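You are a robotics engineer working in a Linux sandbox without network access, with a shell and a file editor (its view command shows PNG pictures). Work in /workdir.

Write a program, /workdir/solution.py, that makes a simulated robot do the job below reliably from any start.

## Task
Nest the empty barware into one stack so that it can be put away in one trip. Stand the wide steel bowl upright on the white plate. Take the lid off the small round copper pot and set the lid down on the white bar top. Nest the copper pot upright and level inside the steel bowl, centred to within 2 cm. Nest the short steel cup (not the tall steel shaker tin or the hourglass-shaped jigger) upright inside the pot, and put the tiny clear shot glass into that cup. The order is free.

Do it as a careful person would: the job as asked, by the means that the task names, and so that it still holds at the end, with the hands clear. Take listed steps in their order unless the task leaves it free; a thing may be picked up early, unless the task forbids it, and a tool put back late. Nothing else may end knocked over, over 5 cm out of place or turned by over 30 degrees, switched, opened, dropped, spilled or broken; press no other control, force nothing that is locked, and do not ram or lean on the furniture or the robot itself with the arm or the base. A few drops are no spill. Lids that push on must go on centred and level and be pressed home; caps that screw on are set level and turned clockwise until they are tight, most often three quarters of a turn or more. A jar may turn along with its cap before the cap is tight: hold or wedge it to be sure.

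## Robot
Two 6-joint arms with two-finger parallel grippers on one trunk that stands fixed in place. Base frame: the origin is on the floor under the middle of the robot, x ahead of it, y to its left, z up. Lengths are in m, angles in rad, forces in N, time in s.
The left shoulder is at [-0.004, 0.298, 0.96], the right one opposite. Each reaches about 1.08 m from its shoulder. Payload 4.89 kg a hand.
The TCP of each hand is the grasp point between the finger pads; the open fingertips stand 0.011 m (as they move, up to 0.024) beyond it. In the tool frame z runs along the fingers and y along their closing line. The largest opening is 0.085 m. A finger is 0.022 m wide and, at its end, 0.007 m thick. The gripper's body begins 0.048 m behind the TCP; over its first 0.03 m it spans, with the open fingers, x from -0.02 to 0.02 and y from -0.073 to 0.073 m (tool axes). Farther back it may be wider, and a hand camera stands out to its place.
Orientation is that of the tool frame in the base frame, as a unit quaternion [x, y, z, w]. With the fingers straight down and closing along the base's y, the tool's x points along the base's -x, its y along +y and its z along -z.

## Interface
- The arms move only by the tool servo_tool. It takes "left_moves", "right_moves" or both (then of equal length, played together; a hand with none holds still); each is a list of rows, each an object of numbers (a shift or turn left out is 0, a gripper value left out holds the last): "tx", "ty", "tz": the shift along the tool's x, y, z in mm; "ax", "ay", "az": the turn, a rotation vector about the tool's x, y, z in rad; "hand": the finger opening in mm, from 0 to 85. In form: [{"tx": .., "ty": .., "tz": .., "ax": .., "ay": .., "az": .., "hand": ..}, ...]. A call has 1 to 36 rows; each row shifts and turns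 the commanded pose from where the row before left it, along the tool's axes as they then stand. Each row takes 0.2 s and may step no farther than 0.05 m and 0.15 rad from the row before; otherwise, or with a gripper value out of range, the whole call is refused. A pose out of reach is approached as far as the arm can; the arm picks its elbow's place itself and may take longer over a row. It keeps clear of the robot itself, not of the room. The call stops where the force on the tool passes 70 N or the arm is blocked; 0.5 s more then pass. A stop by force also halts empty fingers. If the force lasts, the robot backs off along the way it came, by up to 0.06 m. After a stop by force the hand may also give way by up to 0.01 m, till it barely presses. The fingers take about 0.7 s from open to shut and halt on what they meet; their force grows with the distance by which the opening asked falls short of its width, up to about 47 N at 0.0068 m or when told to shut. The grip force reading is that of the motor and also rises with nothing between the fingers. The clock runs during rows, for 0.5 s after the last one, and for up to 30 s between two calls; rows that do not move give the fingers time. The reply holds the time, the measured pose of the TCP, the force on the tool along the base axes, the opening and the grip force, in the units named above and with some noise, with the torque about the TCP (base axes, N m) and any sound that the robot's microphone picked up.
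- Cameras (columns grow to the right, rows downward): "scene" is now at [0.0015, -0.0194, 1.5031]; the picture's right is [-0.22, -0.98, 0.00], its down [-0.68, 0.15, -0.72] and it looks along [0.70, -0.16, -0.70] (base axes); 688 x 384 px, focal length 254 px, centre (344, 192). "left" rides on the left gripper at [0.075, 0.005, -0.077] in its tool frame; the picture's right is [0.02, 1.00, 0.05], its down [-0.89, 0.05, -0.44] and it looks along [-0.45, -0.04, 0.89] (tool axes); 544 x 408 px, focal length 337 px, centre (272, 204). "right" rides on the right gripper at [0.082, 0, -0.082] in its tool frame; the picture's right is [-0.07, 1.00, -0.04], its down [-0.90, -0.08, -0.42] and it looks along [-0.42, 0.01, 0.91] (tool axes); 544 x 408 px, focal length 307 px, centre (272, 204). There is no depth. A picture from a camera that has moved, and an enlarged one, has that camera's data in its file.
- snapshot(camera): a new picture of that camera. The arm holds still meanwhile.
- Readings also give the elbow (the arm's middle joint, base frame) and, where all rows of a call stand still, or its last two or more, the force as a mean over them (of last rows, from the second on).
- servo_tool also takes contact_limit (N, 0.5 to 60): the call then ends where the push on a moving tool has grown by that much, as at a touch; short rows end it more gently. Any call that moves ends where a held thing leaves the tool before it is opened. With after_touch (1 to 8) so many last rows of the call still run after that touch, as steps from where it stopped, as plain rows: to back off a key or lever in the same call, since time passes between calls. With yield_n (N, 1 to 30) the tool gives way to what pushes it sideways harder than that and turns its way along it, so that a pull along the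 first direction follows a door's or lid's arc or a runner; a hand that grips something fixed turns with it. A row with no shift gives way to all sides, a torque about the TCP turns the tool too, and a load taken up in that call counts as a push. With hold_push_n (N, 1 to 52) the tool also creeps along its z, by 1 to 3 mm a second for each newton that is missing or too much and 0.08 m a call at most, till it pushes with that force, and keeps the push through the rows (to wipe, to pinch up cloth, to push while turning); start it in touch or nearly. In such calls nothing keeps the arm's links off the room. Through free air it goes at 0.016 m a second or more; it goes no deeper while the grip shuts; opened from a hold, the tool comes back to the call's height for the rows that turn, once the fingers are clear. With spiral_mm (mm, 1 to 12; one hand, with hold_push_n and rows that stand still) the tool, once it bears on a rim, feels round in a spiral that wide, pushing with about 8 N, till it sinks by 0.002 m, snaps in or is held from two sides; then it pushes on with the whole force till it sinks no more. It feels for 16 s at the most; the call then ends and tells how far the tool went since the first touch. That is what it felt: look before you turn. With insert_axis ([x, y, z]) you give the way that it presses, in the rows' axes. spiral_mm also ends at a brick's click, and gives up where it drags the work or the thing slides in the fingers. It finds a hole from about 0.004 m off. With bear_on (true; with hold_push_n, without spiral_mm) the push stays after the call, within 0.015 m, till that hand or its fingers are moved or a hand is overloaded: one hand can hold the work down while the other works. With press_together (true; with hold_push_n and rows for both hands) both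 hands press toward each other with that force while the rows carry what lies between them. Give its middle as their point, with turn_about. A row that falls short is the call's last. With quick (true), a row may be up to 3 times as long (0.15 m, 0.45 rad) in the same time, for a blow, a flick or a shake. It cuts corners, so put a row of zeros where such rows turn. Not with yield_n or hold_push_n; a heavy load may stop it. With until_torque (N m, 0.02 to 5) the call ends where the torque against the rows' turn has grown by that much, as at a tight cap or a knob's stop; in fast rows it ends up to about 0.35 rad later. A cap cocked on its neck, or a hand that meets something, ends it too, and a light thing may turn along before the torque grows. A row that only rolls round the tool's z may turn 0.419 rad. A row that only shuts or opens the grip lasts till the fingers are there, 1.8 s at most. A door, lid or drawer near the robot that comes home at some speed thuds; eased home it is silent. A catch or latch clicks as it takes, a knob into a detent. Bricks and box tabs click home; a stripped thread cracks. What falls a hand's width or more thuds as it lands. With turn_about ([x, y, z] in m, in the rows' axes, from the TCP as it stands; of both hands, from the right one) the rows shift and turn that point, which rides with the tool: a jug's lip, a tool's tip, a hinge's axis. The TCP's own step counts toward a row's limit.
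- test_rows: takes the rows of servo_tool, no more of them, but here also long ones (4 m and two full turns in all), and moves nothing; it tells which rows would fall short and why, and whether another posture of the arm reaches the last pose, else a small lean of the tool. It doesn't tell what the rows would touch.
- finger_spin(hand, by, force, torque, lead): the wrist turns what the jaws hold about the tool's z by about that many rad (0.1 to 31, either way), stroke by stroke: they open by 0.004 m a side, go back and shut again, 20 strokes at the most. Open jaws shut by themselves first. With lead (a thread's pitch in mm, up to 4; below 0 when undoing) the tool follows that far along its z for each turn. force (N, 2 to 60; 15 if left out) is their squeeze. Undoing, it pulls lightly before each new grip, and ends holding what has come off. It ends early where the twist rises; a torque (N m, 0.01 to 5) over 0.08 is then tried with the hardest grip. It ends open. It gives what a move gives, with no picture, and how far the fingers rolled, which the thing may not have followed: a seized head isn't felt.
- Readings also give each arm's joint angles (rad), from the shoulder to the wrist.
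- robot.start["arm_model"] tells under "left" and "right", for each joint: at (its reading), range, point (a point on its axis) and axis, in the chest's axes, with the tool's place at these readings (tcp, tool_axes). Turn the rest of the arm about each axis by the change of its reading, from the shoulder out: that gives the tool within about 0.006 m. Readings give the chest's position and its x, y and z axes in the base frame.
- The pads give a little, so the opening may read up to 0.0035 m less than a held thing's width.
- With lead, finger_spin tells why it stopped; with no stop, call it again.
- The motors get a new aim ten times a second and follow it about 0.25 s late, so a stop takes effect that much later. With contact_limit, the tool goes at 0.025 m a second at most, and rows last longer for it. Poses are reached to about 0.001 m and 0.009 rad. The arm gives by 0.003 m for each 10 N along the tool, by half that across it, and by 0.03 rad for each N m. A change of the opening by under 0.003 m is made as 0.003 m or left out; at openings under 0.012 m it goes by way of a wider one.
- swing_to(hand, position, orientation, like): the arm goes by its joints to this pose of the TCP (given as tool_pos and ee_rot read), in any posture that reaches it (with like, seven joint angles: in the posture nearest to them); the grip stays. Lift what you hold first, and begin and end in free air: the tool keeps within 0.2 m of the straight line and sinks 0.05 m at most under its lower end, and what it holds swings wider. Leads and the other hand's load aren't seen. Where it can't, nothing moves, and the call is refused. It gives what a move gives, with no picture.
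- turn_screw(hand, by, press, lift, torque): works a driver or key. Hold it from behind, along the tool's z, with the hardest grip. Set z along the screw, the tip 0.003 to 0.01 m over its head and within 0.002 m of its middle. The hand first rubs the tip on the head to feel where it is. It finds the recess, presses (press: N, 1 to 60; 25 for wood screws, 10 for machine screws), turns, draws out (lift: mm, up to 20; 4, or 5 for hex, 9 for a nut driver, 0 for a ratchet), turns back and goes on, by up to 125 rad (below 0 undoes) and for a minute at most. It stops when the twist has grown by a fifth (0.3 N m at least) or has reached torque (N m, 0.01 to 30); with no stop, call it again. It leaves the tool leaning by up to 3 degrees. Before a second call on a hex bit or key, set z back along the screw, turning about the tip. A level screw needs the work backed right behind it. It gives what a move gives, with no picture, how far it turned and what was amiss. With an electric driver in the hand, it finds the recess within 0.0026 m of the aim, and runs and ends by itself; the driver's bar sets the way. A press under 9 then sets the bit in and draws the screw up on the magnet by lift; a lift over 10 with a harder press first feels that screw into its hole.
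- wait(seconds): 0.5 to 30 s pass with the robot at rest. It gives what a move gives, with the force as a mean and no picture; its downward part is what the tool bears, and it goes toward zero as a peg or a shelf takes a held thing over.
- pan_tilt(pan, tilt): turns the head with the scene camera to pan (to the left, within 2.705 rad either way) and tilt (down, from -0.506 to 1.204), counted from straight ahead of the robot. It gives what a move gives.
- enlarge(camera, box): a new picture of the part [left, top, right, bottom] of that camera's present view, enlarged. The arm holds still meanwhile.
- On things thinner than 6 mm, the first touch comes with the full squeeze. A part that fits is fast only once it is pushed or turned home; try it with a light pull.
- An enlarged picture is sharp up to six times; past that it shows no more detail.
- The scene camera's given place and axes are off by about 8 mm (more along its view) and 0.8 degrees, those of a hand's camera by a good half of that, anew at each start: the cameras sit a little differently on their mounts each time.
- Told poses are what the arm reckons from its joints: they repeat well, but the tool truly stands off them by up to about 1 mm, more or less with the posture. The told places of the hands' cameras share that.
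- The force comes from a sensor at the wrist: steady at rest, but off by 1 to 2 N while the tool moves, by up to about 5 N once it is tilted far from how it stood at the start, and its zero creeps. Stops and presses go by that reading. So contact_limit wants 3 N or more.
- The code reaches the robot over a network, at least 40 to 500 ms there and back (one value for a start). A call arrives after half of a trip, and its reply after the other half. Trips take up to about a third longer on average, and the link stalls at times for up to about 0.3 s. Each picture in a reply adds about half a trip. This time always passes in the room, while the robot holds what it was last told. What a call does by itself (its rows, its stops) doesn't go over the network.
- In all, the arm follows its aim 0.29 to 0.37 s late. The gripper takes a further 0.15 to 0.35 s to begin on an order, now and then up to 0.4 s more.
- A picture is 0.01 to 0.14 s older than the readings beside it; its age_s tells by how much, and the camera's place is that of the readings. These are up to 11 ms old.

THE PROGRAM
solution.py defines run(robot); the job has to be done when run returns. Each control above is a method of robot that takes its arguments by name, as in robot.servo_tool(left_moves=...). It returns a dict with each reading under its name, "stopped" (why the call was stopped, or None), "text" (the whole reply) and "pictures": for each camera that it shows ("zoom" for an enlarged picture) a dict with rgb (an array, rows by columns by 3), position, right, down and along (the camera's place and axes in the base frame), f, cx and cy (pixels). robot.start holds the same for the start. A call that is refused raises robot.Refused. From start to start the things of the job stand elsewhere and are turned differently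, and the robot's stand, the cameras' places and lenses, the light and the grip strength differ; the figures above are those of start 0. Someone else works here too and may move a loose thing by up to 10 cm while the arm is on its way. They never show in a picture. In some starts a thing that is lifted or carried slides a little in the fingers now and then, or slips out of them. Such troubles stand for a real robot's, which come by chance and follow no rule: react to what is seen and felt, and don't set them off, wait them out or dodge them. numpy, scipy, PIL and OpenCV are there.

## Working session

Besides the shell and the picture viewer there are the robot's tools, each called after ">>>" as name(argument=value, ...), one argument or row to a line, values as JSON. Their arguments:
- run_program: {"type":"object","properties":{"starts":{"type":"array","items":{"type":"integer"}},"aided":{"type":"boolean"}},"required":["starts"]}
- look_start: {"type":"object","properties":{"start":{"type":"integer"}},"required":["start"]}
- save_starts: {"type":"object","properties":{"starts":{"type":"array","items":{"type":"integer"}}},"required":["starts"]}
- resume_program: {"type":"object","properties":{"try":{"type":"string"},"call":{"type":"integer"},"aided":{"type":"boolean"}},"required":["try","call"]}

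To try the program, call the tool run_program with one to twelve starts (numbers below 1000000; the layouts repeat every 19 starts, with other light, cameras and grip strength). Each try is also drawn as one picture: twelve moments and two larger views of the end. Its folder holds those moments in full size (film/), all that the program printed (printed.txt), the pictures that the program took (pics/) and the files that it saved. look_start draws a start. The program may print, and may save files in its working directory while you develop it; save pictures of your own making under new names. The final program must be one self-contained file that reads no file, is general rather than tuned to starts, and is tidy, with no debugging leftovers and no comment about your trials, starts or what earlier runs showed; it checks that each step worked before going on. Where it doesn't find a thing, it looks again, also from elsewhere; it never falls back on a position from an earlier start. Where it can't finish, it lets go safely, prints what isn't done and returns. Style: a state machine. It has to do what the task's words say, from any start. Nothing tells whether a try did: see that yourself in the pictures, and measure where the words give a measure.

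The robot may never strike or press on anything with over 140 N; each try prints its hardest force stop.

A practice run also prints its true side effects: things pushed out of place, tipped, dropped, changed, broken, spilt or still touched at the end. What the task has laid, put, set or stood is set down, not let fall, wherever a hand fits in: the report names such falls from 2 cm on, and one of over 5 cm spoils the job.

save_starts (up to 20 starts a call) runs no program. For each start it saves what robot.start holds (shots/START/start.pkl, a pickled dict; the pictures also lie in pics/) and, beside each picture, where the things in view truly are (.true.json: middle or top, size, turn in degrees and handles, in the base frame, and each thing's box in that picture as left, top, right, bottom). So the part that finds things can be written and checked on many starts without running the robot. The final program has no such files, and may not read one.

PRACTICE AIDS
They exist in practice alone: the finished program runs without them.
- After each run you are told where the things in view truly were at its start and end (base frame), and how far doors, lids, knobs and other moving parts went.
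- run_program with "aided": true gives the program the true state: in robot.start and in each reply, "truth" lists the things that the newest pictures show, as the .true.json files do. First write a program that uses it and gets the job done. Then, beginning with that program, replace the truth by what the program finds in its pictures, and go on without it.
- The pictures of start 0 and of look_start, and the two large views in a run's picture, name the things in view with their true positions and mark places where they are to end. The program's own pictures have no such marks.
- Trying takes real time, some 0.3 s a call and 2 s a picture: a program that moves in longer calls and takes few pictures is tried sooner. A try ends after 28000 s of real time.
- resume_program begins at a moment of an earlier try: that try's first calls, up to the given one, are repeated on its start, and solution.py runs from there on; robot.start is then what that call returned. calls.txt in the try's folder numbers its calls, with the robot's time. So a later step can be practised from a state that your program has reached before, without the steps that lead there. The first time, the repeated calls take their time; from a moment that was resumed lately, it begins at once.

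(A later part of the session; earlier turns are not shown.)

View /workdir/pics/sheet0.png

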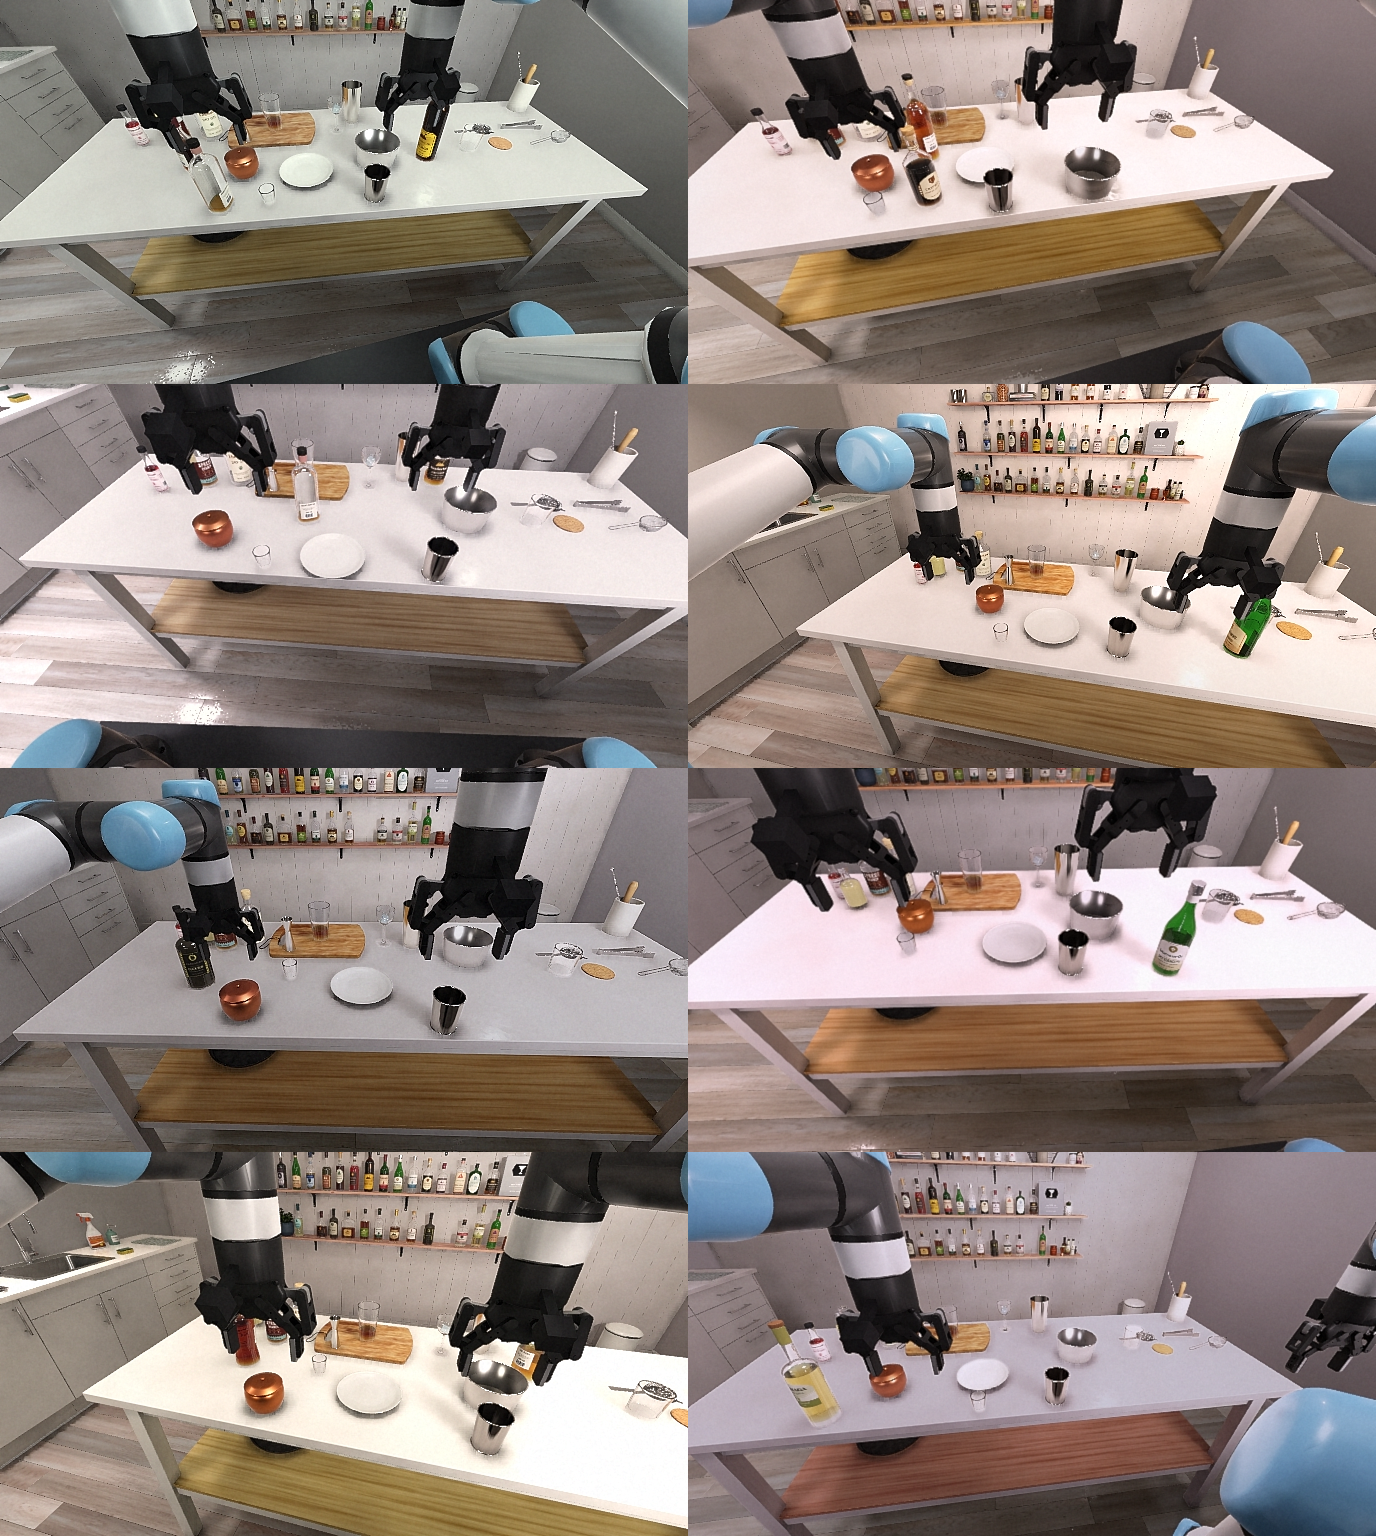

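View /workdir/pics/sheet1.png

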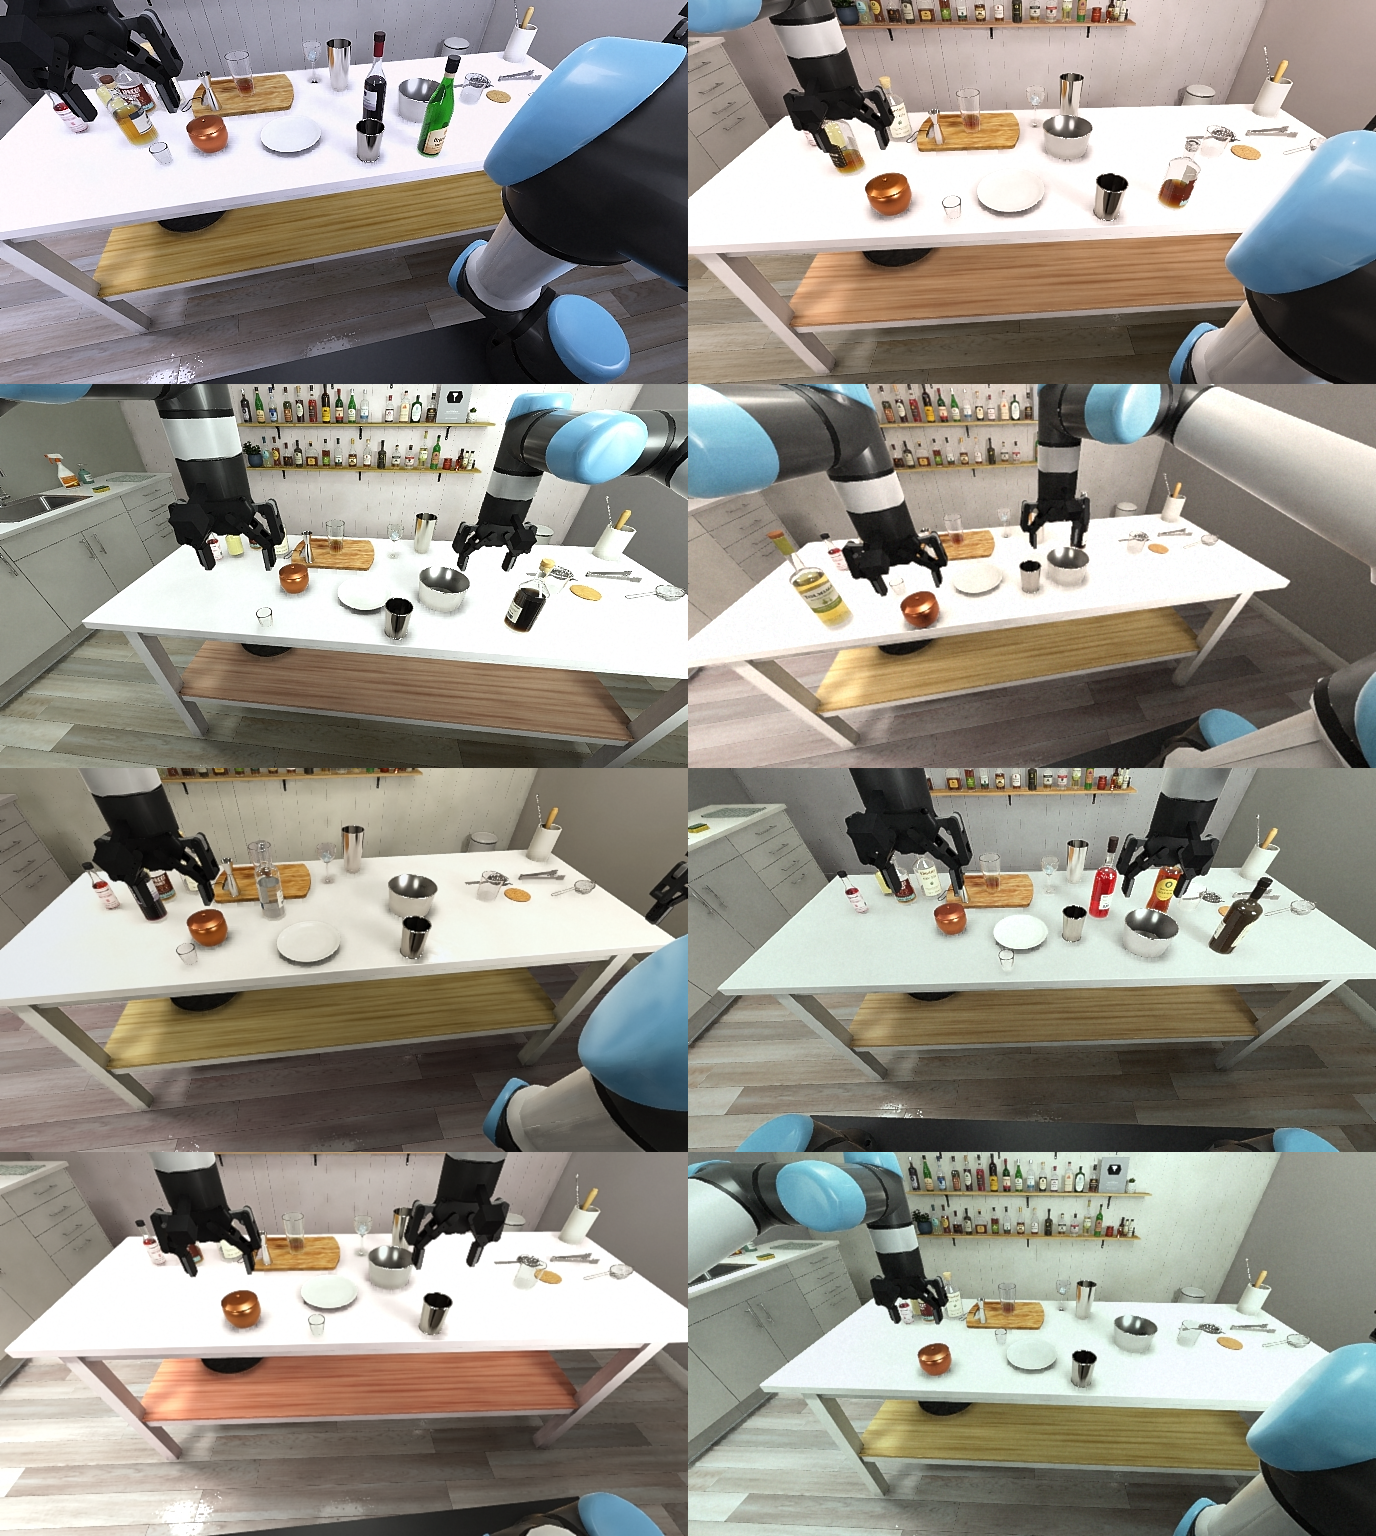

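View /workdir/pics/sheet2.png

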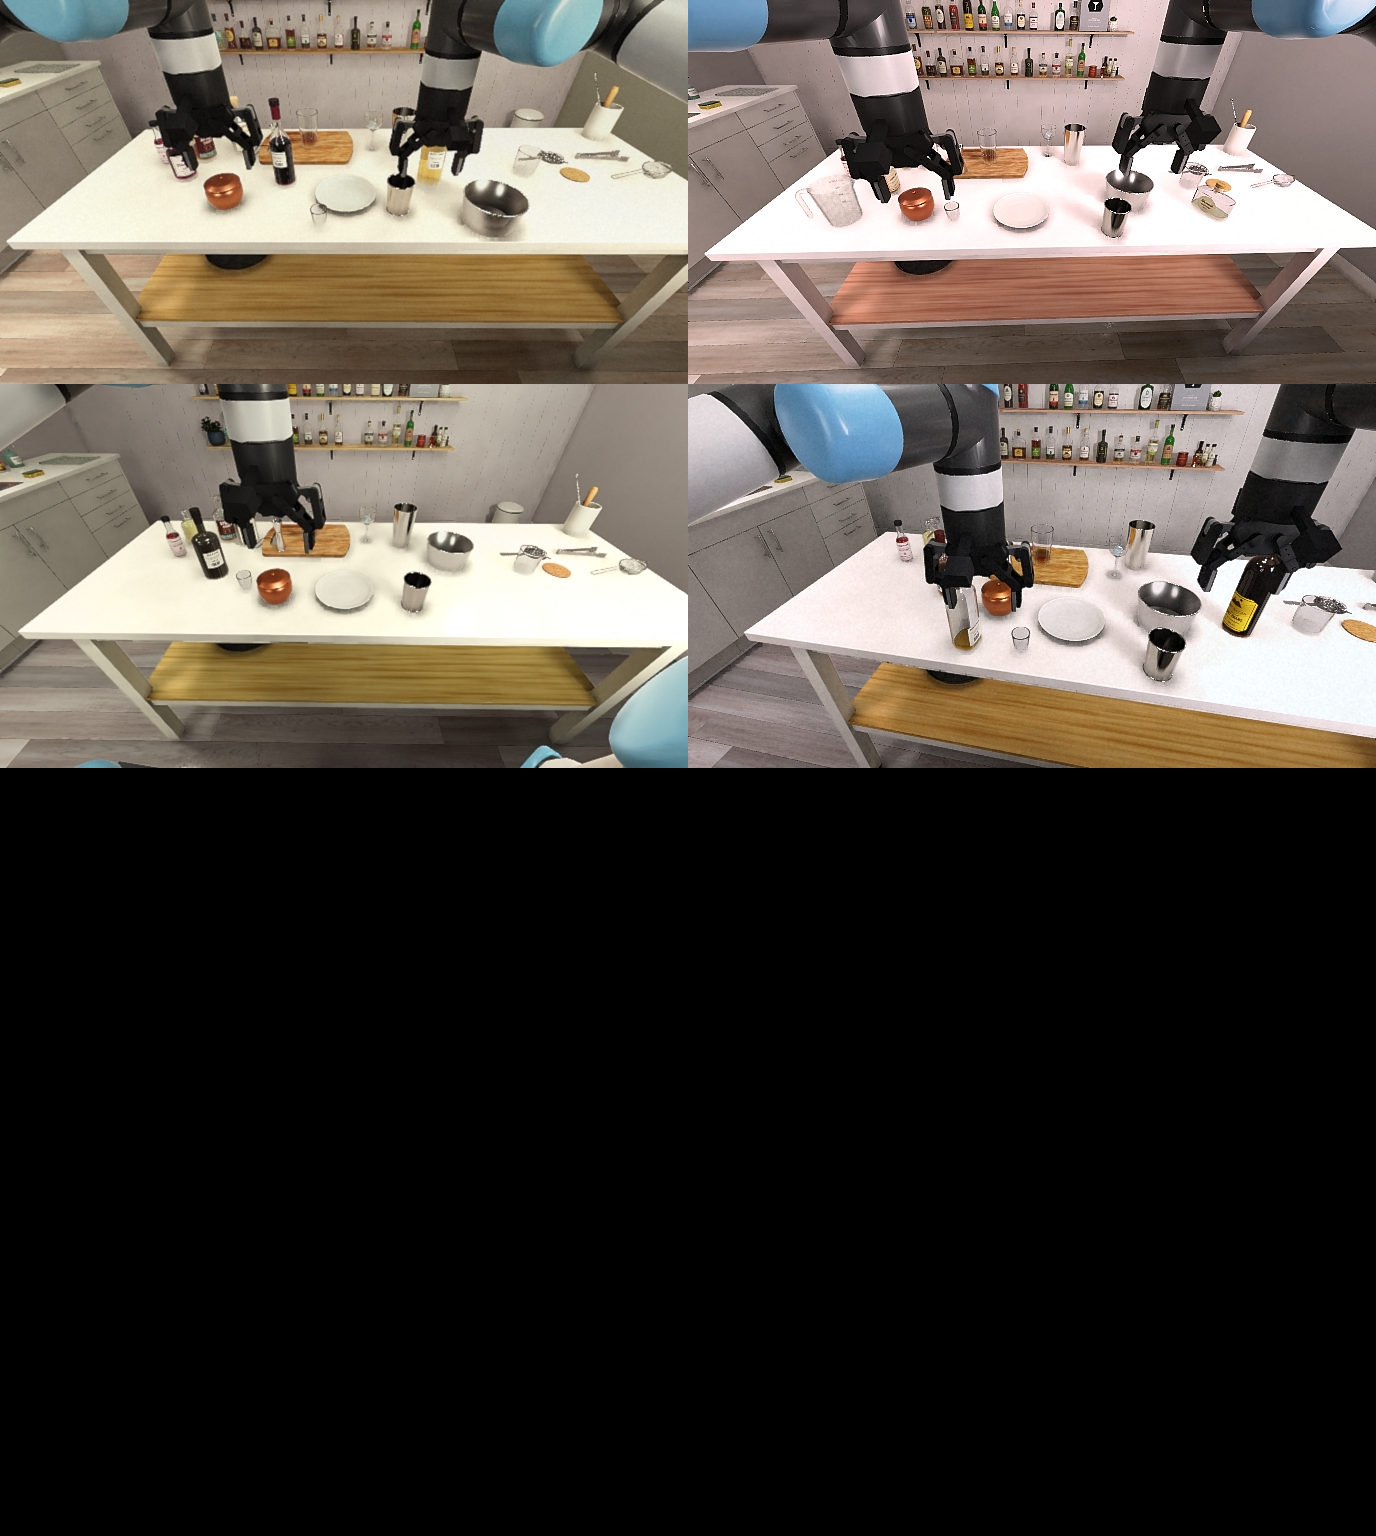

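```bash
cd /workdir && python3 -c "
import json,pickle
import numpy as np
from scipy.spatial.transform import Rotation as R
np.set_printoptions(precision=3,suppress=True,linewidth=200)
for s in range(20):
    d=pickle.load(open(f'shots/{s}/start.pkl','rb'))
    o=[]
    for h in ['left','right']:
        Rt=R.from_quat(d[h+'_ee_rot']).as_matrix(); p=d['pictures'][h]
        o+= [Rt.T@(p['position']-d[h+'_tool_pos']), Rt.T@p['along']]
    print(s,d['left_joint angles'],d['right_joint angles'],*o)
"
```

```text
0 [0.482, -0.087, 0.0, 1.251, 1.166, 1.571, 0.482] [0.096, -0.26, 0.0, 1.463, 1.201, 1.571, 0.096] [ 0.074  0.004 -0.077] [-0.447 -0.039  0.894] [ 0.081 -0.002 -0.082] [-0.423  0.006  0.906]
1 [0.321, -0.054, 0.0, 1.377, 1.323, 1.569, 0.325] [0.353, -0.222, 0.0, 1.326, 1.105, 1.571, 0.353] [ 0.079 -0.    -0.079] [-0.482 -0.06   0.874] [ 0.08  -0.007 -0.079] [-0.497  0.001  0.868]
2 [0.365, -0.223, 0.0, 1.368, 1.145, 1.571, 0.365] [0.293, -0.079, 0.0, 1.361, 1.283, 1.571, 0.293] [ 0.084  0.005 -0.08 ] [-0.356 -0.046  0.933] [ 0.08   0.    -0.077] [-0.472 -0.051  0.88 ]
3 [-0.024, -0.145, 0.0, 1.417, 1.274, 1.571, -0.023] [0.223, -0.138, 0.0, 1.37, 1.232, 1.571, 0.225] [ 0.076  0.001 -0.076] [-0.384 -0.055  0.922] [ 0.076 -0.003 -0.078] [-0.406  0.021  0.914]
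4 [0.082, 0.014, 0.0, 1.395, 1.408, 1.569, 0.082] [0.417, -0.14, 0.0, 1.239, 1.1, 1.571, 0.417] [ 0.074  0.    -0.076] [-0.398 -0.046  0.916] [ 0.083  0.002 -0.076] [-0.402  0.059  0.914]
5 [0.361, -0.206, 0.0, 1.297, 1.089, 1.571, 0.361] [0.363, -0.182, 0.0, 1.222, 1.04, 1.573, 0.361] [ 0.076 -0.007 -0.078] [-0.363 -0.055  0.93 ] [ 0.076 -0.008 -0.083] [-0.474  0.009  0.88 ]
6 [0.298, -0.283, 0.0, 1.377, 1.094, 1.571, 0.298] [0.447, -0.129, 0.0, 1.295, 1.168, 1.569, 0.447] [ 0.08   0.005 -0.08 ] [-0.371 -0.061  0.927] [ 0.082  0.004 -0.078] [-0.493  0.065  0.867]
7 [0.36, -0.232, 0.0, 1.388, 1.155, 1.571, 0.361] [-0.864, -0.318, 0.0, 1.578, 1.258, 1.571, -0.864] [ 0.077  0.005 -0.079] [-0.387  0.055  0.92 ] [ 0.077 -0.004 -0.077] [-0.421 -0.02   0.907]
8 [0.367, -0.216, 0.0, 1.337, 1.122, 1.574, 0.365] [-1.059, -0.323, 0.0, 1.531, 1.21, 1.571, -1.058] [ 0.082 -0.004 -0.077] [-0.378  0.013  0.926] [ 0.077 -0.007 -0.082] [-0.352 -0.024  0.936]
9 [0.124, -0.026, 0.0, 1.389, 1.363, 1.571, 0.124] [-0.969, -0.309, 0.0, 1.6, 1.293, 1.571, -0.969] [ 0.074  0.005 -0.075] [-0.466  0.07   0.882] [ 0.083  0.004 -0.077] [-0.36  -0.017  0.933]
10 [0.346, -0.213, 0.0, 1.279, 1.066, 1.571, 0.346] [0.014, -0.124, 0.0, 1.454, 1.33, 1.569, 0.016] [ 0.076 -0.001 -0.08 ] [-0.49  -0.057  0.87 ] [ 0.079  0.    -0.083] [-0.367  0.036  0.93 ]
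11 [0.471, -0.14, 0.0, 1.443, 1.304, 1.571, 0.469] [0.251, -0.119, 0.0, 1.391, 1.271, 1.571, 0.251] [ 0.082  0.005 -0.081] [-0.415  0.061  0.908] [ 0.08  -0.002 -0.079] [-0.368 -0.044  0.929]
12 [0.112, -0.248, 0.0, 1.461, 1.213, 1.571, 0.112] [-0.799, -0.297, 0.0, 1.625, 1.328, 1.571, -0.799] [ 0.085  0.001 -0.083] [-0.438  0.011  0.899] [ 0.079 -0.006 -0.079] [-0.37   0.011  0.929]
13 [0.351, -0.216, 0.0, 1.304, 1.087, 1.571, 0.351] [0.211, -0.155, 0.0, 1.401, 1.246, 1.571, 0.209] [ 0.083 -0.003 -0.079] [-0.478 -0.062  0.876] [ 0.077  0.003 -0.077] [-0.416 -0.001  0.909]
14 [0.302, -0.073, 0.0, 1.381, 1.307, 1.571, 0.304] [0.187, -0.187, 0.0, 1.452, 1.265, 1.569, 0.185] [ 0.079 -0.007 -0.076] [-0.506 -0.01   0.863] [ 0.082 -0.002 -0.081] [-0.44   0.001  0.898]
15 [0.042, -0.089, 0.0, 1.379, 1.29, 1.571, 0.042] [-0.937, -0.258, 0.0, 1.382, 1.124, 1.571, -0.937] [ 0.078  0.004 -0.082] [-0.438  0.035  0.898] [ 0.083  0.004 -0.08 ] [-0.382 -0.038  0.923]
16 [0.236, -0.133, 0.0, 1.388, 1.253, 1.569, 0.236] [0.298, -0.086, 0.0, 1.426, 1.34, 1.571, 0.298] [ 0.081  0.003 -0.078] [-0.477  0.02   0.878] [ 0.079  0.    -0.082] [-0.44   0.047  0.897]
17 [0.436, -0.159, 0.0, 1.372, 1.213, 1.571, 0.436] [0.089, -0.258, 0.0, 1.433, 1.175, 1.569, 0.089] [ 0.08  -0.007 -0.082] [-0.412  0.014  0.911] [ 0.074  0.001 -0.078] [-0.496  0.064  0.866]
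18 [0.382, -0.199, 0.0, 1.33, 1.131, 1.573, 0.38] [-0.85, -0.332, 0.0, 1.689, 1.358, 1.567, -0.848] [ 0.075 -0.004 -0.077] [-0.392  0.023  0.92 ] [ 0.081  0.    -0.079] [-0.497  0.063  0.865]
19 [0.48, -0.129, 0.0, 1.419, 1.293, 1.571, 0.48] [0.086, -0.264, 0.0, 1.445, 1.182, 1.569, 0.086] [ 0.075 -0.002 -0.077] [-0.374 -0.07   0.925] [ 0.076  0.    -0.08 ] [-0.502  0.023  0.865]
```

```bash
mkdir -p /workdir/dev && cd /workdir && cat > dev/base0.py <<'EOF'
import numpy as np, pickle, time
from scipy.spatial.transform import Rotation as Rot
np.set_printoptions(precision=4, suppress=True, linewidth=200)
DOWN = np.diag([-1., 1., -1.])
def orient(yaw=0., lean=0., roll=0.):
    return Rot.from_euler('z', yaw).as_matrix() @ Rot.from_euler('y', -lean).as_matrix() @ Rot.from_euler('z', roll).as_matrix() @ DOWN
class Bot:
    def __init__(s, robot):
        s.r = robot; s.st = dict(robot.start); s.truth = {}
        s.note(robot.start)
    def note(s, rep):
        s.st.update({k: v for k, v in rep.items()})
        t = rep.get('truth')
        if t:
            if isinstance(t, dict): t = t.get('things', [])
            for x in t:
                if 'centre' in x or x['name'] not in s.truth: s.truth[x['name']] = x
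        return rep
    def pose(s, h):
        return np.array(s.st[h+'_tool_pos']), Rot.from_quat(s.st[h+'_ee_rot']).as_matrix()
    def rows(s, h, p1, R1, step=0.045, n=None):
        p0, R0 = s.pose(h)
        if R1 is None: R1 = R0
        p1 = np.array(p1, float)
        rv = Rot.from_matrix(R0.T@R1).as_rotvec()
        n = n or max(1, int(np.ceil(max(np.linalg.norm(p1-p0)/step, np.linalg.norm(rv)/0.14))))
        out = []
        for i in range(n):
            Ri = R0@Rot.from_rotvec(rv*i/n).as_matrix()
            t = Ri.T@(p1-p0)/n*1000
            out.append(dict(zip(['tx','ty','tz','ax','ay','az'], map(float, [*t, *(rv/n)]))))
        return out
    def go(s, h, p1, R1=None, hand=None, step=0.045, **kw):
        rows = s.rows(h, p1, R1, step)
        if hand is not None: rows[0]['hand'] = hand
        for i in range(0, len(rows), 36):
            rep = s.note(s.r.servo_tool(**{h+'_moves': rows[i:i+36]}, **kw))
            if rep['stopped']: print('STOP', rep['stopped']); break
        p, R = s.pose(h)
        print('go', h, np.array(p1), 'err', (p-p1)*1000, 'rot', None if R1 is None else Rot.from_matrix(R.T@R1).as_rotvec(), 'F', s.st[h+'_contact_force'], 'T', s.st[h+'_torque'], 'w', s.st[h+'_width'], s.st[h+'_gripper_force'], 't', s.st['t'])
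        return rep
    def grip(s, h, w):
        rep = s.note(s.r.servo_tool(**{h+'_moves': [{'hand': w}, {}, {}]}))
        print('grip', h, w, s.st[h+'_width'], s.st[h+'_gripper_force'], 'F', s.st[h+'_contact_force'], 'T', s.st[h+'_torque'], s.st[h+'_tool_pos'], rep['stopped'])
        return rep
    def snap(s, c):
        return s.note(s.r.snapshot(camera=c))['pictures'][c]
    def zoom(s, c, pic, P, half):
        d = np.array(P)-pic['position']; z = d@pic['along']
        u = pic['cx']+pic['f']*(d@pic['right'])/z; v = pic['cy']+pic['f']*(d@pic['down'])/z
        r = pic['f']*half/z
        H, W = pic['rgb'].shape[:2]
        box = [int(max(0,u-r*4/3)), int(max(0,v-r)), int(min(W,u+r*4/3)), int(min(H,v+r))]
        rep = s.note(s.r.enlarge(camera=c, box=box))
        z = rep['pictures']['zoom']
        print('zoom', box, list(rep['pictures']), z['rgb'].shape, z['f'], z['cx'], z['cy'], rep.get('t'))
        return z
EOF
cat dev/base0.py > solution.py && cat >> solution.py <<'EOF'
def run(robot):
    b = Bot(robot)
    print(robot.start.keys()); print(robot.start['truth'])
    rep = b.go('left', [0.5,0.3,1.4], orient(0,0.2))
    print(rep.keys(), list(rep['pictures'])); print(rep['text'])
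    b.go('right', [0.5,-0.3,1.4], orient(0,0.2))
    rep = b.note(robot.pan_tilt(pan=0, tilt=0.6)); print(list(rep['pictures']))
    rep = robot.snapshot(camera='scene'); print(rep.keys(), rep['text'])
    sc = rep['pictures']['scene']; b.note(rep)
    b.snap('left'); b.snap('right')
    for n in ['copper pot','steel ice bowl','side plate','steel julep cup','shot glass']:
        b.zoom('scene', sc, b.truth[n]['centre'], 0.12)
    z = robot.enlarge(camera='scene', box=[100,100,344,300])['pictures']['zoom']; print(z['rgb'].shape, z['f'], z['cx'], z['cy'])
    print(robot.test_rows(left_moves=[{'tx':-600}]))
    for h, n in [('left','copper pot'),('left','shot glass'),('left','side plate'),('right','steel julep cup'),('right','steel ice bowl')]:
        c = np.array(b.truth[n]['centre']); top = b.truth[n]['foot_top_z'][1]
        b.go(h, [c[0], c[1], 1.25], orient())
        p = b.snap(h); b.zoom(h, p, c, 0.12)
        b.go(h, [c[0], c[1], top+0.06], orient())
        p = b.snap(h); b.zoom(h, p, c, 0.07)
        b.go(h, [c[0], c[1], 1.25], orient())
        if n=='side plate': b.go('left', [0.5,0.3,1.4], orient(0,0.2))
EOF
```

```text
(no output)
```

>>> run_program(
  starts=[2],
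  aided=true,
)

```text
start 2: the program ran to its end; ended at 52 s after 49 calls; force stops 0; side effects: none; picture: runs/002_start2/film.png
truly, at the start (base frame, m): steel ice bowl middle [0.827, -0.412, 0.943], turned 119.0 degrees; side plate middle [0.615, 0.041, 0.908], turned 92.0 degrees; copper lid middle [0.694, 0.426, 0.98], turned -13.0 degrees; white bar top top [0.892, -0.089, 0.898], turned -93.0 degrees; copper pot middle [0.694, 0.426, 0.934], turned -13.0 degrees; steel julep cup middle [0.565, -0.261, 0.952], turned -108.0 degrees; shot glass middle [0.58, 0.245, 0.928], turned 27.0 degrees
truly, at the end (base frame, m): steel ice bowl middle [0.827, -0.412, 0.943], turned 119.0 degrees; side plate middle [0.615, 0.041, 0.908], turned 92.0 degrees; copper lid middle [0.694, 0.426, 0.98], turned -13.0 degrees; white bar top top [0.892, -0.089, 0.898], turned -93.0 degrees; copper pot middle [0.694, 0.426, 0.934], turned -13.0 degrees; ice bowl top [0.827, -0.412, 0.902], turned 119.0 degrees; steel julep cup middle [0.565, -0.261, 0.952], turned -108.0 degrees; shot glass middle [0.58, 0.245, 0.928], turned 27.0 degrees; honey liqueur bottle stopper middle [1.097, -0.36, 1.109], turned -91.0 degrees; honey liqueur bottle middle [1.097, -0.36, 1.002], turned -91.0 degrees; rocks glass middle [0.83, -0.661, 0.944], turned -93.0 degrees; steel shaker tin middle [1.124, -0.233, 0.986], turned -75.0 degrees; orange curacao bottle cap middle [0.82, 0.14, 1.14], turned 110.0 degrees
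 [0.694 0.426 1.25 ] err [0.3 0.3 0.2] rot [-0.002 -0.002  0.004] F [-0.3, -0.3, -0.4] T [0.04, -0.02, -0.01] w 0.0851 0.1 t 17.7
go left [0.58  0.245 1.25 ] err [-0.4  0.6 -0.4] rot [ 0.006  0.    -0.004] F [0.3, -0.2, -0.7] T [0.02, 0.06, 0.0] w 0.0851 0.1 t 19.6
zoom [167, 74, 391, 242] ['zoom'] (408, 544, 3) 690.3 255.0 315.7 None
go left [0.58  0.245 1.018] err [ 0.6 -1.5  0.8] rot [-0.006  0.     0.002] F [0.3, -0.7, -0.4] T [0.1, 0.05, 0.01] w 0.0851 0.2 t 22.6
zoom [141, 123, 422, 333] ['zoom'] (408, 544, 3) 550.3 253.6 157.5 None
go left [0.58  0.245 1.25 ] err [-0.9  0.7 -0.2] rot [-0.006  0.002  0.004] F [-0.4, -0.5, -0.8] T [0.06, -0.05, -0.01] w 0.0851 0.1 t 25.6
go left [0.615 0.041 1.25 ] err [-1.3 -1.1 -0.8] rot [ 0.006  0.    -0.006] F [-0.4, -0.2, -0.3] T [0.02, -0.02, -0.01] w 0.0851 0.1 t 27.5
zoom [173, 75, 388, 236] ['zoom'] (408, 544, 3) 719.2 250.5 326.7 None
go left [0.615 0.041 0.978] err [-0.5  0.  -0.6] rot [ 0.002 -0.002 -0.006] F [0.1, -0.6, -0.1] T [0.1, 0.03, 0.01] w 0.0851 0.0 t 30.6
zoom [122, 128, 435, 363] ['zoom'] (408, 544, 3) 493.5 260.7 131.9 None
go left [0.615 0.041 1.25 ] err [ 0.   1.3 -0.4] rot [-0.006  0.     0.004] F [0.3, -0.5, -0.4] T [0.07, 0.07, -0.02] w 0.0851 0.0 t 33.8
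go left [0.5 0.3 1.4] err [-0.2 -0.1  0.7] rot [ 0.0024 -0.0036  0.0038] F [-1.5, -0.9, -0.2] T [0.12, -0.2, 0.01] w 0.0851 0.0 t 36.3
go right [ 0.565 -0.261  1.25 ] err [-0.6  1.   0.2] rot [ 0.    -0.006  0.002] F [-0.3, 0.0, 0.3] T [0.03, -0.04, 0.02] w 0.0851 0.0 t 38.0
zoom [140, 0, 433, 216] ['zoom'] (408, 544, 3) 626.2 245.1 378.8 None
go right [ 0.565 -0.261  1.066] err [0.9 1.1 0.4] rot [0.002 0.    0.002] F [0.1, 0.2, 0.5] T [-0.02, 0.03, 0.0] w 0.0851 0.0 t 40.8
zoom [134, 55, 439, 284] ['zoom'] (408, 544, 3) 600.9 246.2 265.5 None
go right [ 0.565 -0.261  1.25 ] err [-0.9 -1.3 -0.6] rot [ 0.002  0.01  -0.006] F [-0.1, -0.2, -0.3] T [0.02, -0.01, -0.02] w 0.0851 0.1 t 43.6
go right [ 0.827 -0.412  1.25 ] err [-33.1  18.4  -1.7] rot [0.004 0.004 0.   ] F [0.3, -0.5, 0.1] T [0.06, 0.06, 0.0] w 0.0851 0.0 t 45.9
zoom [133, 30, 409, 236] ['zoom'] (408, 544, 3) 664.8 274.0 343.9 None
go right [ 0.827 -0.412  1.048] err [-1.4 -0.3  0.2] rot [-0.004 -0.008  0.   ] F [0.0, 0.0, 1.1] T [0.02, 0.01, -0.01] w 0.0851 0.0 t 48.8
zoom [132, 62, 448, 298] ['zoom'] (408, 544, 3) 580.6 241.0 245.3 None
go right [ 0.827 -0.412  1.25 ] err [ -2.2   0.6 -38.1] rot [0.002 0.008 0.   ] F [-0.5, -0.1, 0.7] T [0.02, -0.03, -0.01] w 0.0851 0.0 t 51.8
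```

```bash
cd /workdir; ls runs/002_start2 runs/002_start2/pics runs/002_start2/film; head -c 6500 runs/002_start2/printed.txt | cut -c1-700; head -20 runs/002_start2/calls.txt | cut -c1-200
```

```text
runs/002_start2:
calls.txt
film
film.png
pics
printed.txt
solution.py

runs/002_start2/film:
00_0s.png
01_5s.png
02_6s.png
03_12s.png
04_18s.png
05_23s.png
06_28s.png
07_34s.png
08_41s.png
09_46s.png
10_52s.png
11_52s.png

runs/002_start2/pics:
000_left.json
000_left.png
000_right.json
000_right.png
000_scene.json
000_scene.png
005_scene.json
005_scene.png
006_left.json
006_left.png
007_right.json
007_right.png
008_zoom.json
008_zoom.png
009_zoom.json
009_zoom.png
010_zoom.json
010_zoom.png
011_zoom.json
011_zoom.png
012_zoom.json
012_zoom.png
013_zoom.json
013_zoom.png
017_left.json
017_left.png
018_zoom.json
018_zoom.png
020_left.json
020_left.png
021_zoom.json
021_zoom.png
025_left.json
025_left.png
026_zoom.json
026_zoom.png
028_left.json
028_left.png
030_zoom.json
030_zoom.png
033_left.json
033_left.png
034_zoom.json
034_zoom.png
037_left.json
037_left.png
038_zoom.json
038_zoom.png
043_right.json
043_right.png
044_zoom.json
044_zoom.png
047_right.json
047_right.png
048_zoom.json
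048_zoom.png
052_right.json
052_right.png
053_zoom.json
053_zoom.png
055_right.json
055_right.png
056_zoom.json
056_zoom.png
dict_keys(['stopped', 'text', 't', 'left_tool_pos', 'left_ee_rot', 'left_contact_force', 'left_torque', 'left_width', 'left_gripper_force', 'left_joint angles', 'left_elbow', 'right_tool_pos', 'right_ee_rot', 'right_contact_force', 'right_torque', 'right_width', 'right_gripper_force', 'right_joint angles', 'right_elbow', 'chest position', 'chest axes', 'head pan, tilt', 'truth', 'pictures', 'arm_model'])
[{'name': 'steel ice bowl', 'centre': [0.827, -0.412, 0.943], 'size': [0.168, 0.168, 0.09], 'yaw': 119.0, 'tilt': 0, 'foot_top_z': [0.898, 0.988]}, {'name': 'side plate', 'centre': [0.615, 0.041, 0.908], 'size': [0.2, 0.197, 0.02], 'yaw': 92.0, 'tilt': 0, 'foot_top_z': [0.898, 0.918]}, {'name': 'copper lid', 'centre': [0.694, 0.426, 0.98], 'size': [0.109, 0.109, 0.031], 'yaw': -13.0, 'tilt': 0, 'foot_top_z': [0.965, 0.996]}, {'name': 'white bar top', 'top': [0.892, -0.089, 0.898], 'size': [2.12, 0.692], 'yaw': -93.0}, {'name': 'copper pot', 'centre': [0.694, 0.426, 0.934], 'size': [0.112, 0.109, 0.072], 'yaw': -13.0, 'tilt': 0, 'foot_top_z': [0.898, 0.97]}, {'name': 'steel julep cup', 'centr
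go left [0.5 0.3 1.4] err [-0.3  1.4 -0.3] rot [-0.0064 -0.0036 -0.0034] F [-1.2, -0.8, -0.6] T [0.07, -0.16, 0.0] w 0.0851 0.0 t 2.0
dict_keys(['stopped', 'text', 't', 'left_tool_pos', 'left_ee_rot', 'left_contact_force', 'left_torque', 'left_width', 'left_gripper_force', 'left_joint angles', 'left_elbow', 'right_tool_pos', 'right_ee_rot', 'right_contact_force', 'right_torque', 'right_width', 'right_gripper_force', 'right_joint angles', 'right_elbow', "left joints allow a turn about the tool's z of", 'chest position', 'chest axes', 'head pan, tilt', 'truth', 'pictures']) []
t: 2.0
left_tool_pos: [0.4997, 0.3014, 1.3997]
left_ee_rot: [0.002, 0.995, -0.003, 0.098]
left_contact_force: [-1.2, -0.8, -0.6]
left_torque: [0.07, -0.16, 0.0]
left_width: 0.0851
left_gripper_force: 0.0
left_joint angles: [-0.042, -0.059, 0.0, 0.993, 1.127, 1.557, -0.045]
left_elbow: [0.0349, 0.4119, 1.384]
right_tool_pos: [0.4446, -0.1635, 1.2532]
right_ee_rot: [0.0, 1.0, 0.0, 0.0]
right_contact_force: [-0.2, -0.2, 0.5]
right_torque: [0.03, -0.02, -0.01]
right_width: 0.0851
right_gripper_force: 0.0
right_joint angles: [0.293, -0.079, 0.0, 1.361, 1.283, 1.571, 0.293]
right_elbow: [0.0259, -0.423, 1.3842]
left joints allow a turn about the tool's z of: [2.967, -2.967]
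chest position: [-0.0, 0.0, 0.9601]
chest axes: [[1.0, 0.0, 0.0002], [0.0, 1.0, 0.0001], [-0.0002, -0.0001, 1.0]]
head pan, tilt: [0.01, 0.836]
go right [ 0.5 -0.3  1.4] err [-0.1 -0.7  0.1] rot [0.0004 0.0003 0.004 ] F [0.4, -0.1, 0.5] T [0.01, 0.08, 0.02] w 0.0851 0.0 t 3.9
[]
dict_keys(['stopped', 'text', 'taken', 'truth', 'pictures']) taken
zoom [164, 184, 262, 258] ['zoom'] (384, 688, 3) 1422.1 1023.8 41.5 None
zoom [413, 162, 500, 228] ['zoom'] (384, 688, 3) 1594.4 -310.5 174.5 None
zoom [278, 205, 382, 283] ['zoom'] (384, 688, 3) 1349.1 412.9 -64.0 None
zoom [379, 203, 492, 288] ['zoom'] (384, 688, 3) 1238.0 -69.4 -49.7 None
zoom [205, 207, 315, 289] ['zoom'] (384, 688, 3) 1283.3 737.4 -70.2 None
(384, 688, 3) 526.2 578.2 176.6
{'stopped': None, 'text': 'left hand would fall short: row 1 (row 1: joint 3 at its end (1 is at the shoulder); short by 0.445 m and 0.0 rad; no clear posture reaches the last pose from here)', 'left hand would fall short': 'row 1 (row 1: joint 3 at its end (1 is at the shoulder); short by 0.445 m and 0.0 rad; no clear posture reaches the last pose from here)', 'truth': [{'name': 'steel ice bowl', 'centre': [0.827, -0.412, 0.943], 'size': [0.168, 0.168, 0.09], 'yaw': 119.0, 'tilt': 0, 'foot_top_z': [0.898, 0.988]}, {'name': 'side plate', 'centre': [0.615, 0.041, 0.908], 'size': [0.2, 0.197, 0.02], 'yaw': 92.0, 'tilt': 0, 'foot_top_z': [0.898, 0.918]}, {'name': 'copper lid', 'centre': [0.694,
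go left [0.694 0.426 1.25 ] err [-0.1  1.2  1.7] rot [-0.002  0.006  0.   ] F [-0.6, -0.6, -0.2] T [0.08, -0.07, 0.0] w 0.0851 0.0 t 11.9
zoom [166, 72, 393, 242] ['zoom'] (408, 544, 3) 681.2 254.0 316.6 None
go left [0.694 0.426 1.03 ] err [-1.1  0.7 -0.5] rot [ 0.008 -0.002  0.004] F [0.1, -1.1, -0.1] T [0.15, 0.03, 0.01] w 0.0851 0.1 t 14.8
zoom [140, 125, 413, 330] ['zoom'] (408, 544, 3) 565.7 263.0 157.2 None
go left [0.694 0.426 1.25 ] err [0.3 0.3 0.2] rot [-0.002 -0.002  0.004] F [-0.3, -0.3, -0.4] T [0.04, -0.02, -0.01] w 0.0851 0.1 t 17.7
go left [0.58  0.245 1.25 ] err [-0.4  0.6 -0.4] rot [ 0.006  0.    -0.004] F [0.3, -0.2, -0.7] T [0.02, 0.06, 0.0] w 0.0851 0.1 t 19.6
zoom [167, 74, 391, 242] ['zoom'] (408, 544, 3) 690.3 255.0 315.7 None
go left [0.58  0.245 1.018] err [ 0.6 -1.5  0.8] rot [-0.006  0.     0.002] F [0.3, -0.7, -0.4] T [0.1, 0.05, 0.01] w 0.0851 0.2 t 22.6
zoom [141, 123, 422, 333] ['zoom'] (408, 544, 3) 550.3 253.6 157.5 None
go left [0.58  0.245 1.25 ] err [-0.9  0.7 -0.2] rot [-0.006  0.002  0.004] F [-0.4, -0.5, -0.8] T [0.06, -0.05, -0.01] w 0.0851 0.1 t 25.6
go left [0.615 0.041 1.25 ] err [-1.3 -1.1 -0.8] rot [ 0.006  0.    -0.006] F [-0.4, -0.2, -0.3] T [0.02, -0.02, -0.01] w 0.0851 0.1 t 27.5
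zoom [173, 75, 388, 236] ['zoom'] (408, 544, 3) 719.2 250.5 326.7 None
go left [0.615 0.041 0.978] err [-0.5  0.  -0.6] rot [ 0.002 -0.002 -0.006] F [0.1, -0.6, -0.1] T [0.1, 0.03, 0.01] w 0.0851 0.0 t 30.6
zoom [122, 128, 435, 363] ['zoom'] (408, 544, 3) 493.5 260.7 131.9 None
go left [0.615 
1 2.0 s servo_tool
2 3.9 s servo_tool
3 5.3 s pan_tilt
4 5.6 s snapshot
5 6.1 s snapshot
6 6.5 s snapshot
7 7.0 s enlarge
8 7.4 s enlarge
9 7.8 s enlarge
10 8.3 s enlarge
11 8.8 s enlarge
12 9.2 s enlarge
13 9.7 s test_rows
14 11.9 s servo_tool
15 12.4 s snapshot
16 12.8 s enlarge
17 14.8 s servo_tool
18 15.2 s snapshot
19 15.6 s enlarge
20 17.7 s servo_tool
```

View /workdir/runs/002_start2/film.png

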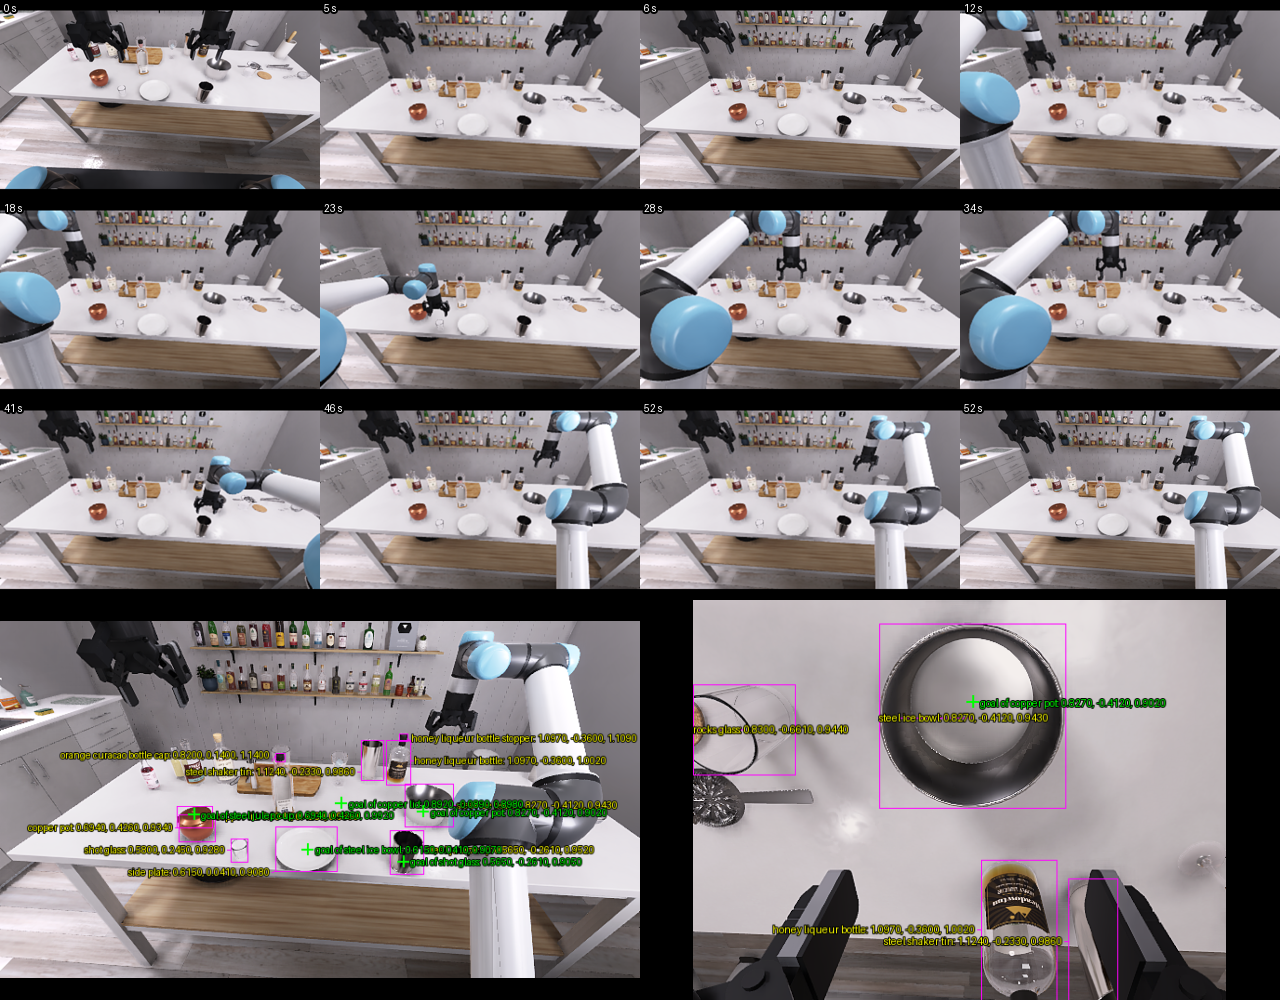

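```bash
cd /workdir && cat > dev/sheet.py <<'EOF'
import sys
from PIL import Image, ImageDraw
def sheet(out, files, cols, scale=1.0):
    ims=[Image.open(f).convert('RGB') if isinstance(f,str) else Image.fromarray(f) for f in files]
    if scale!=1: ims=[i.resize((int(i.width*scale),int(i.height*scale)),Image.LANCZOS) for i in ims]
    w=max(i.width for i in ims); h=max(i.height for i in ims)
    W=Image.new('RGB',(w*cols,h*((len(ims)+cols-1)//cols)))
    for k,i in enumerate(ims):
        if isinstance(files[k],str): ImageDraw.Draw(i).text((3,3),'/'.join(files[k].split('/')[-3::2]),fill=(255,0,0))
        W.paste(i,((k%cols)*w,(k//cols)*h))
    W.save(out)
if __name__=='__main__':
    sheet(sys.argv[1],sys.argv[4:],int(sys.argv[2]),float(sys.argv[3]))
EOF
P=runs/002_start2/pics; python3 dev/sheet.py pics/a.png 2 1 $P/00[6-9]*.png $P/01[0-3]*.png;  python3 dev/sheet.py pics/b.png 3 1 $P/{018,020,021,026,030,034,044,048,055}*.png
```

```text
(no output)
```

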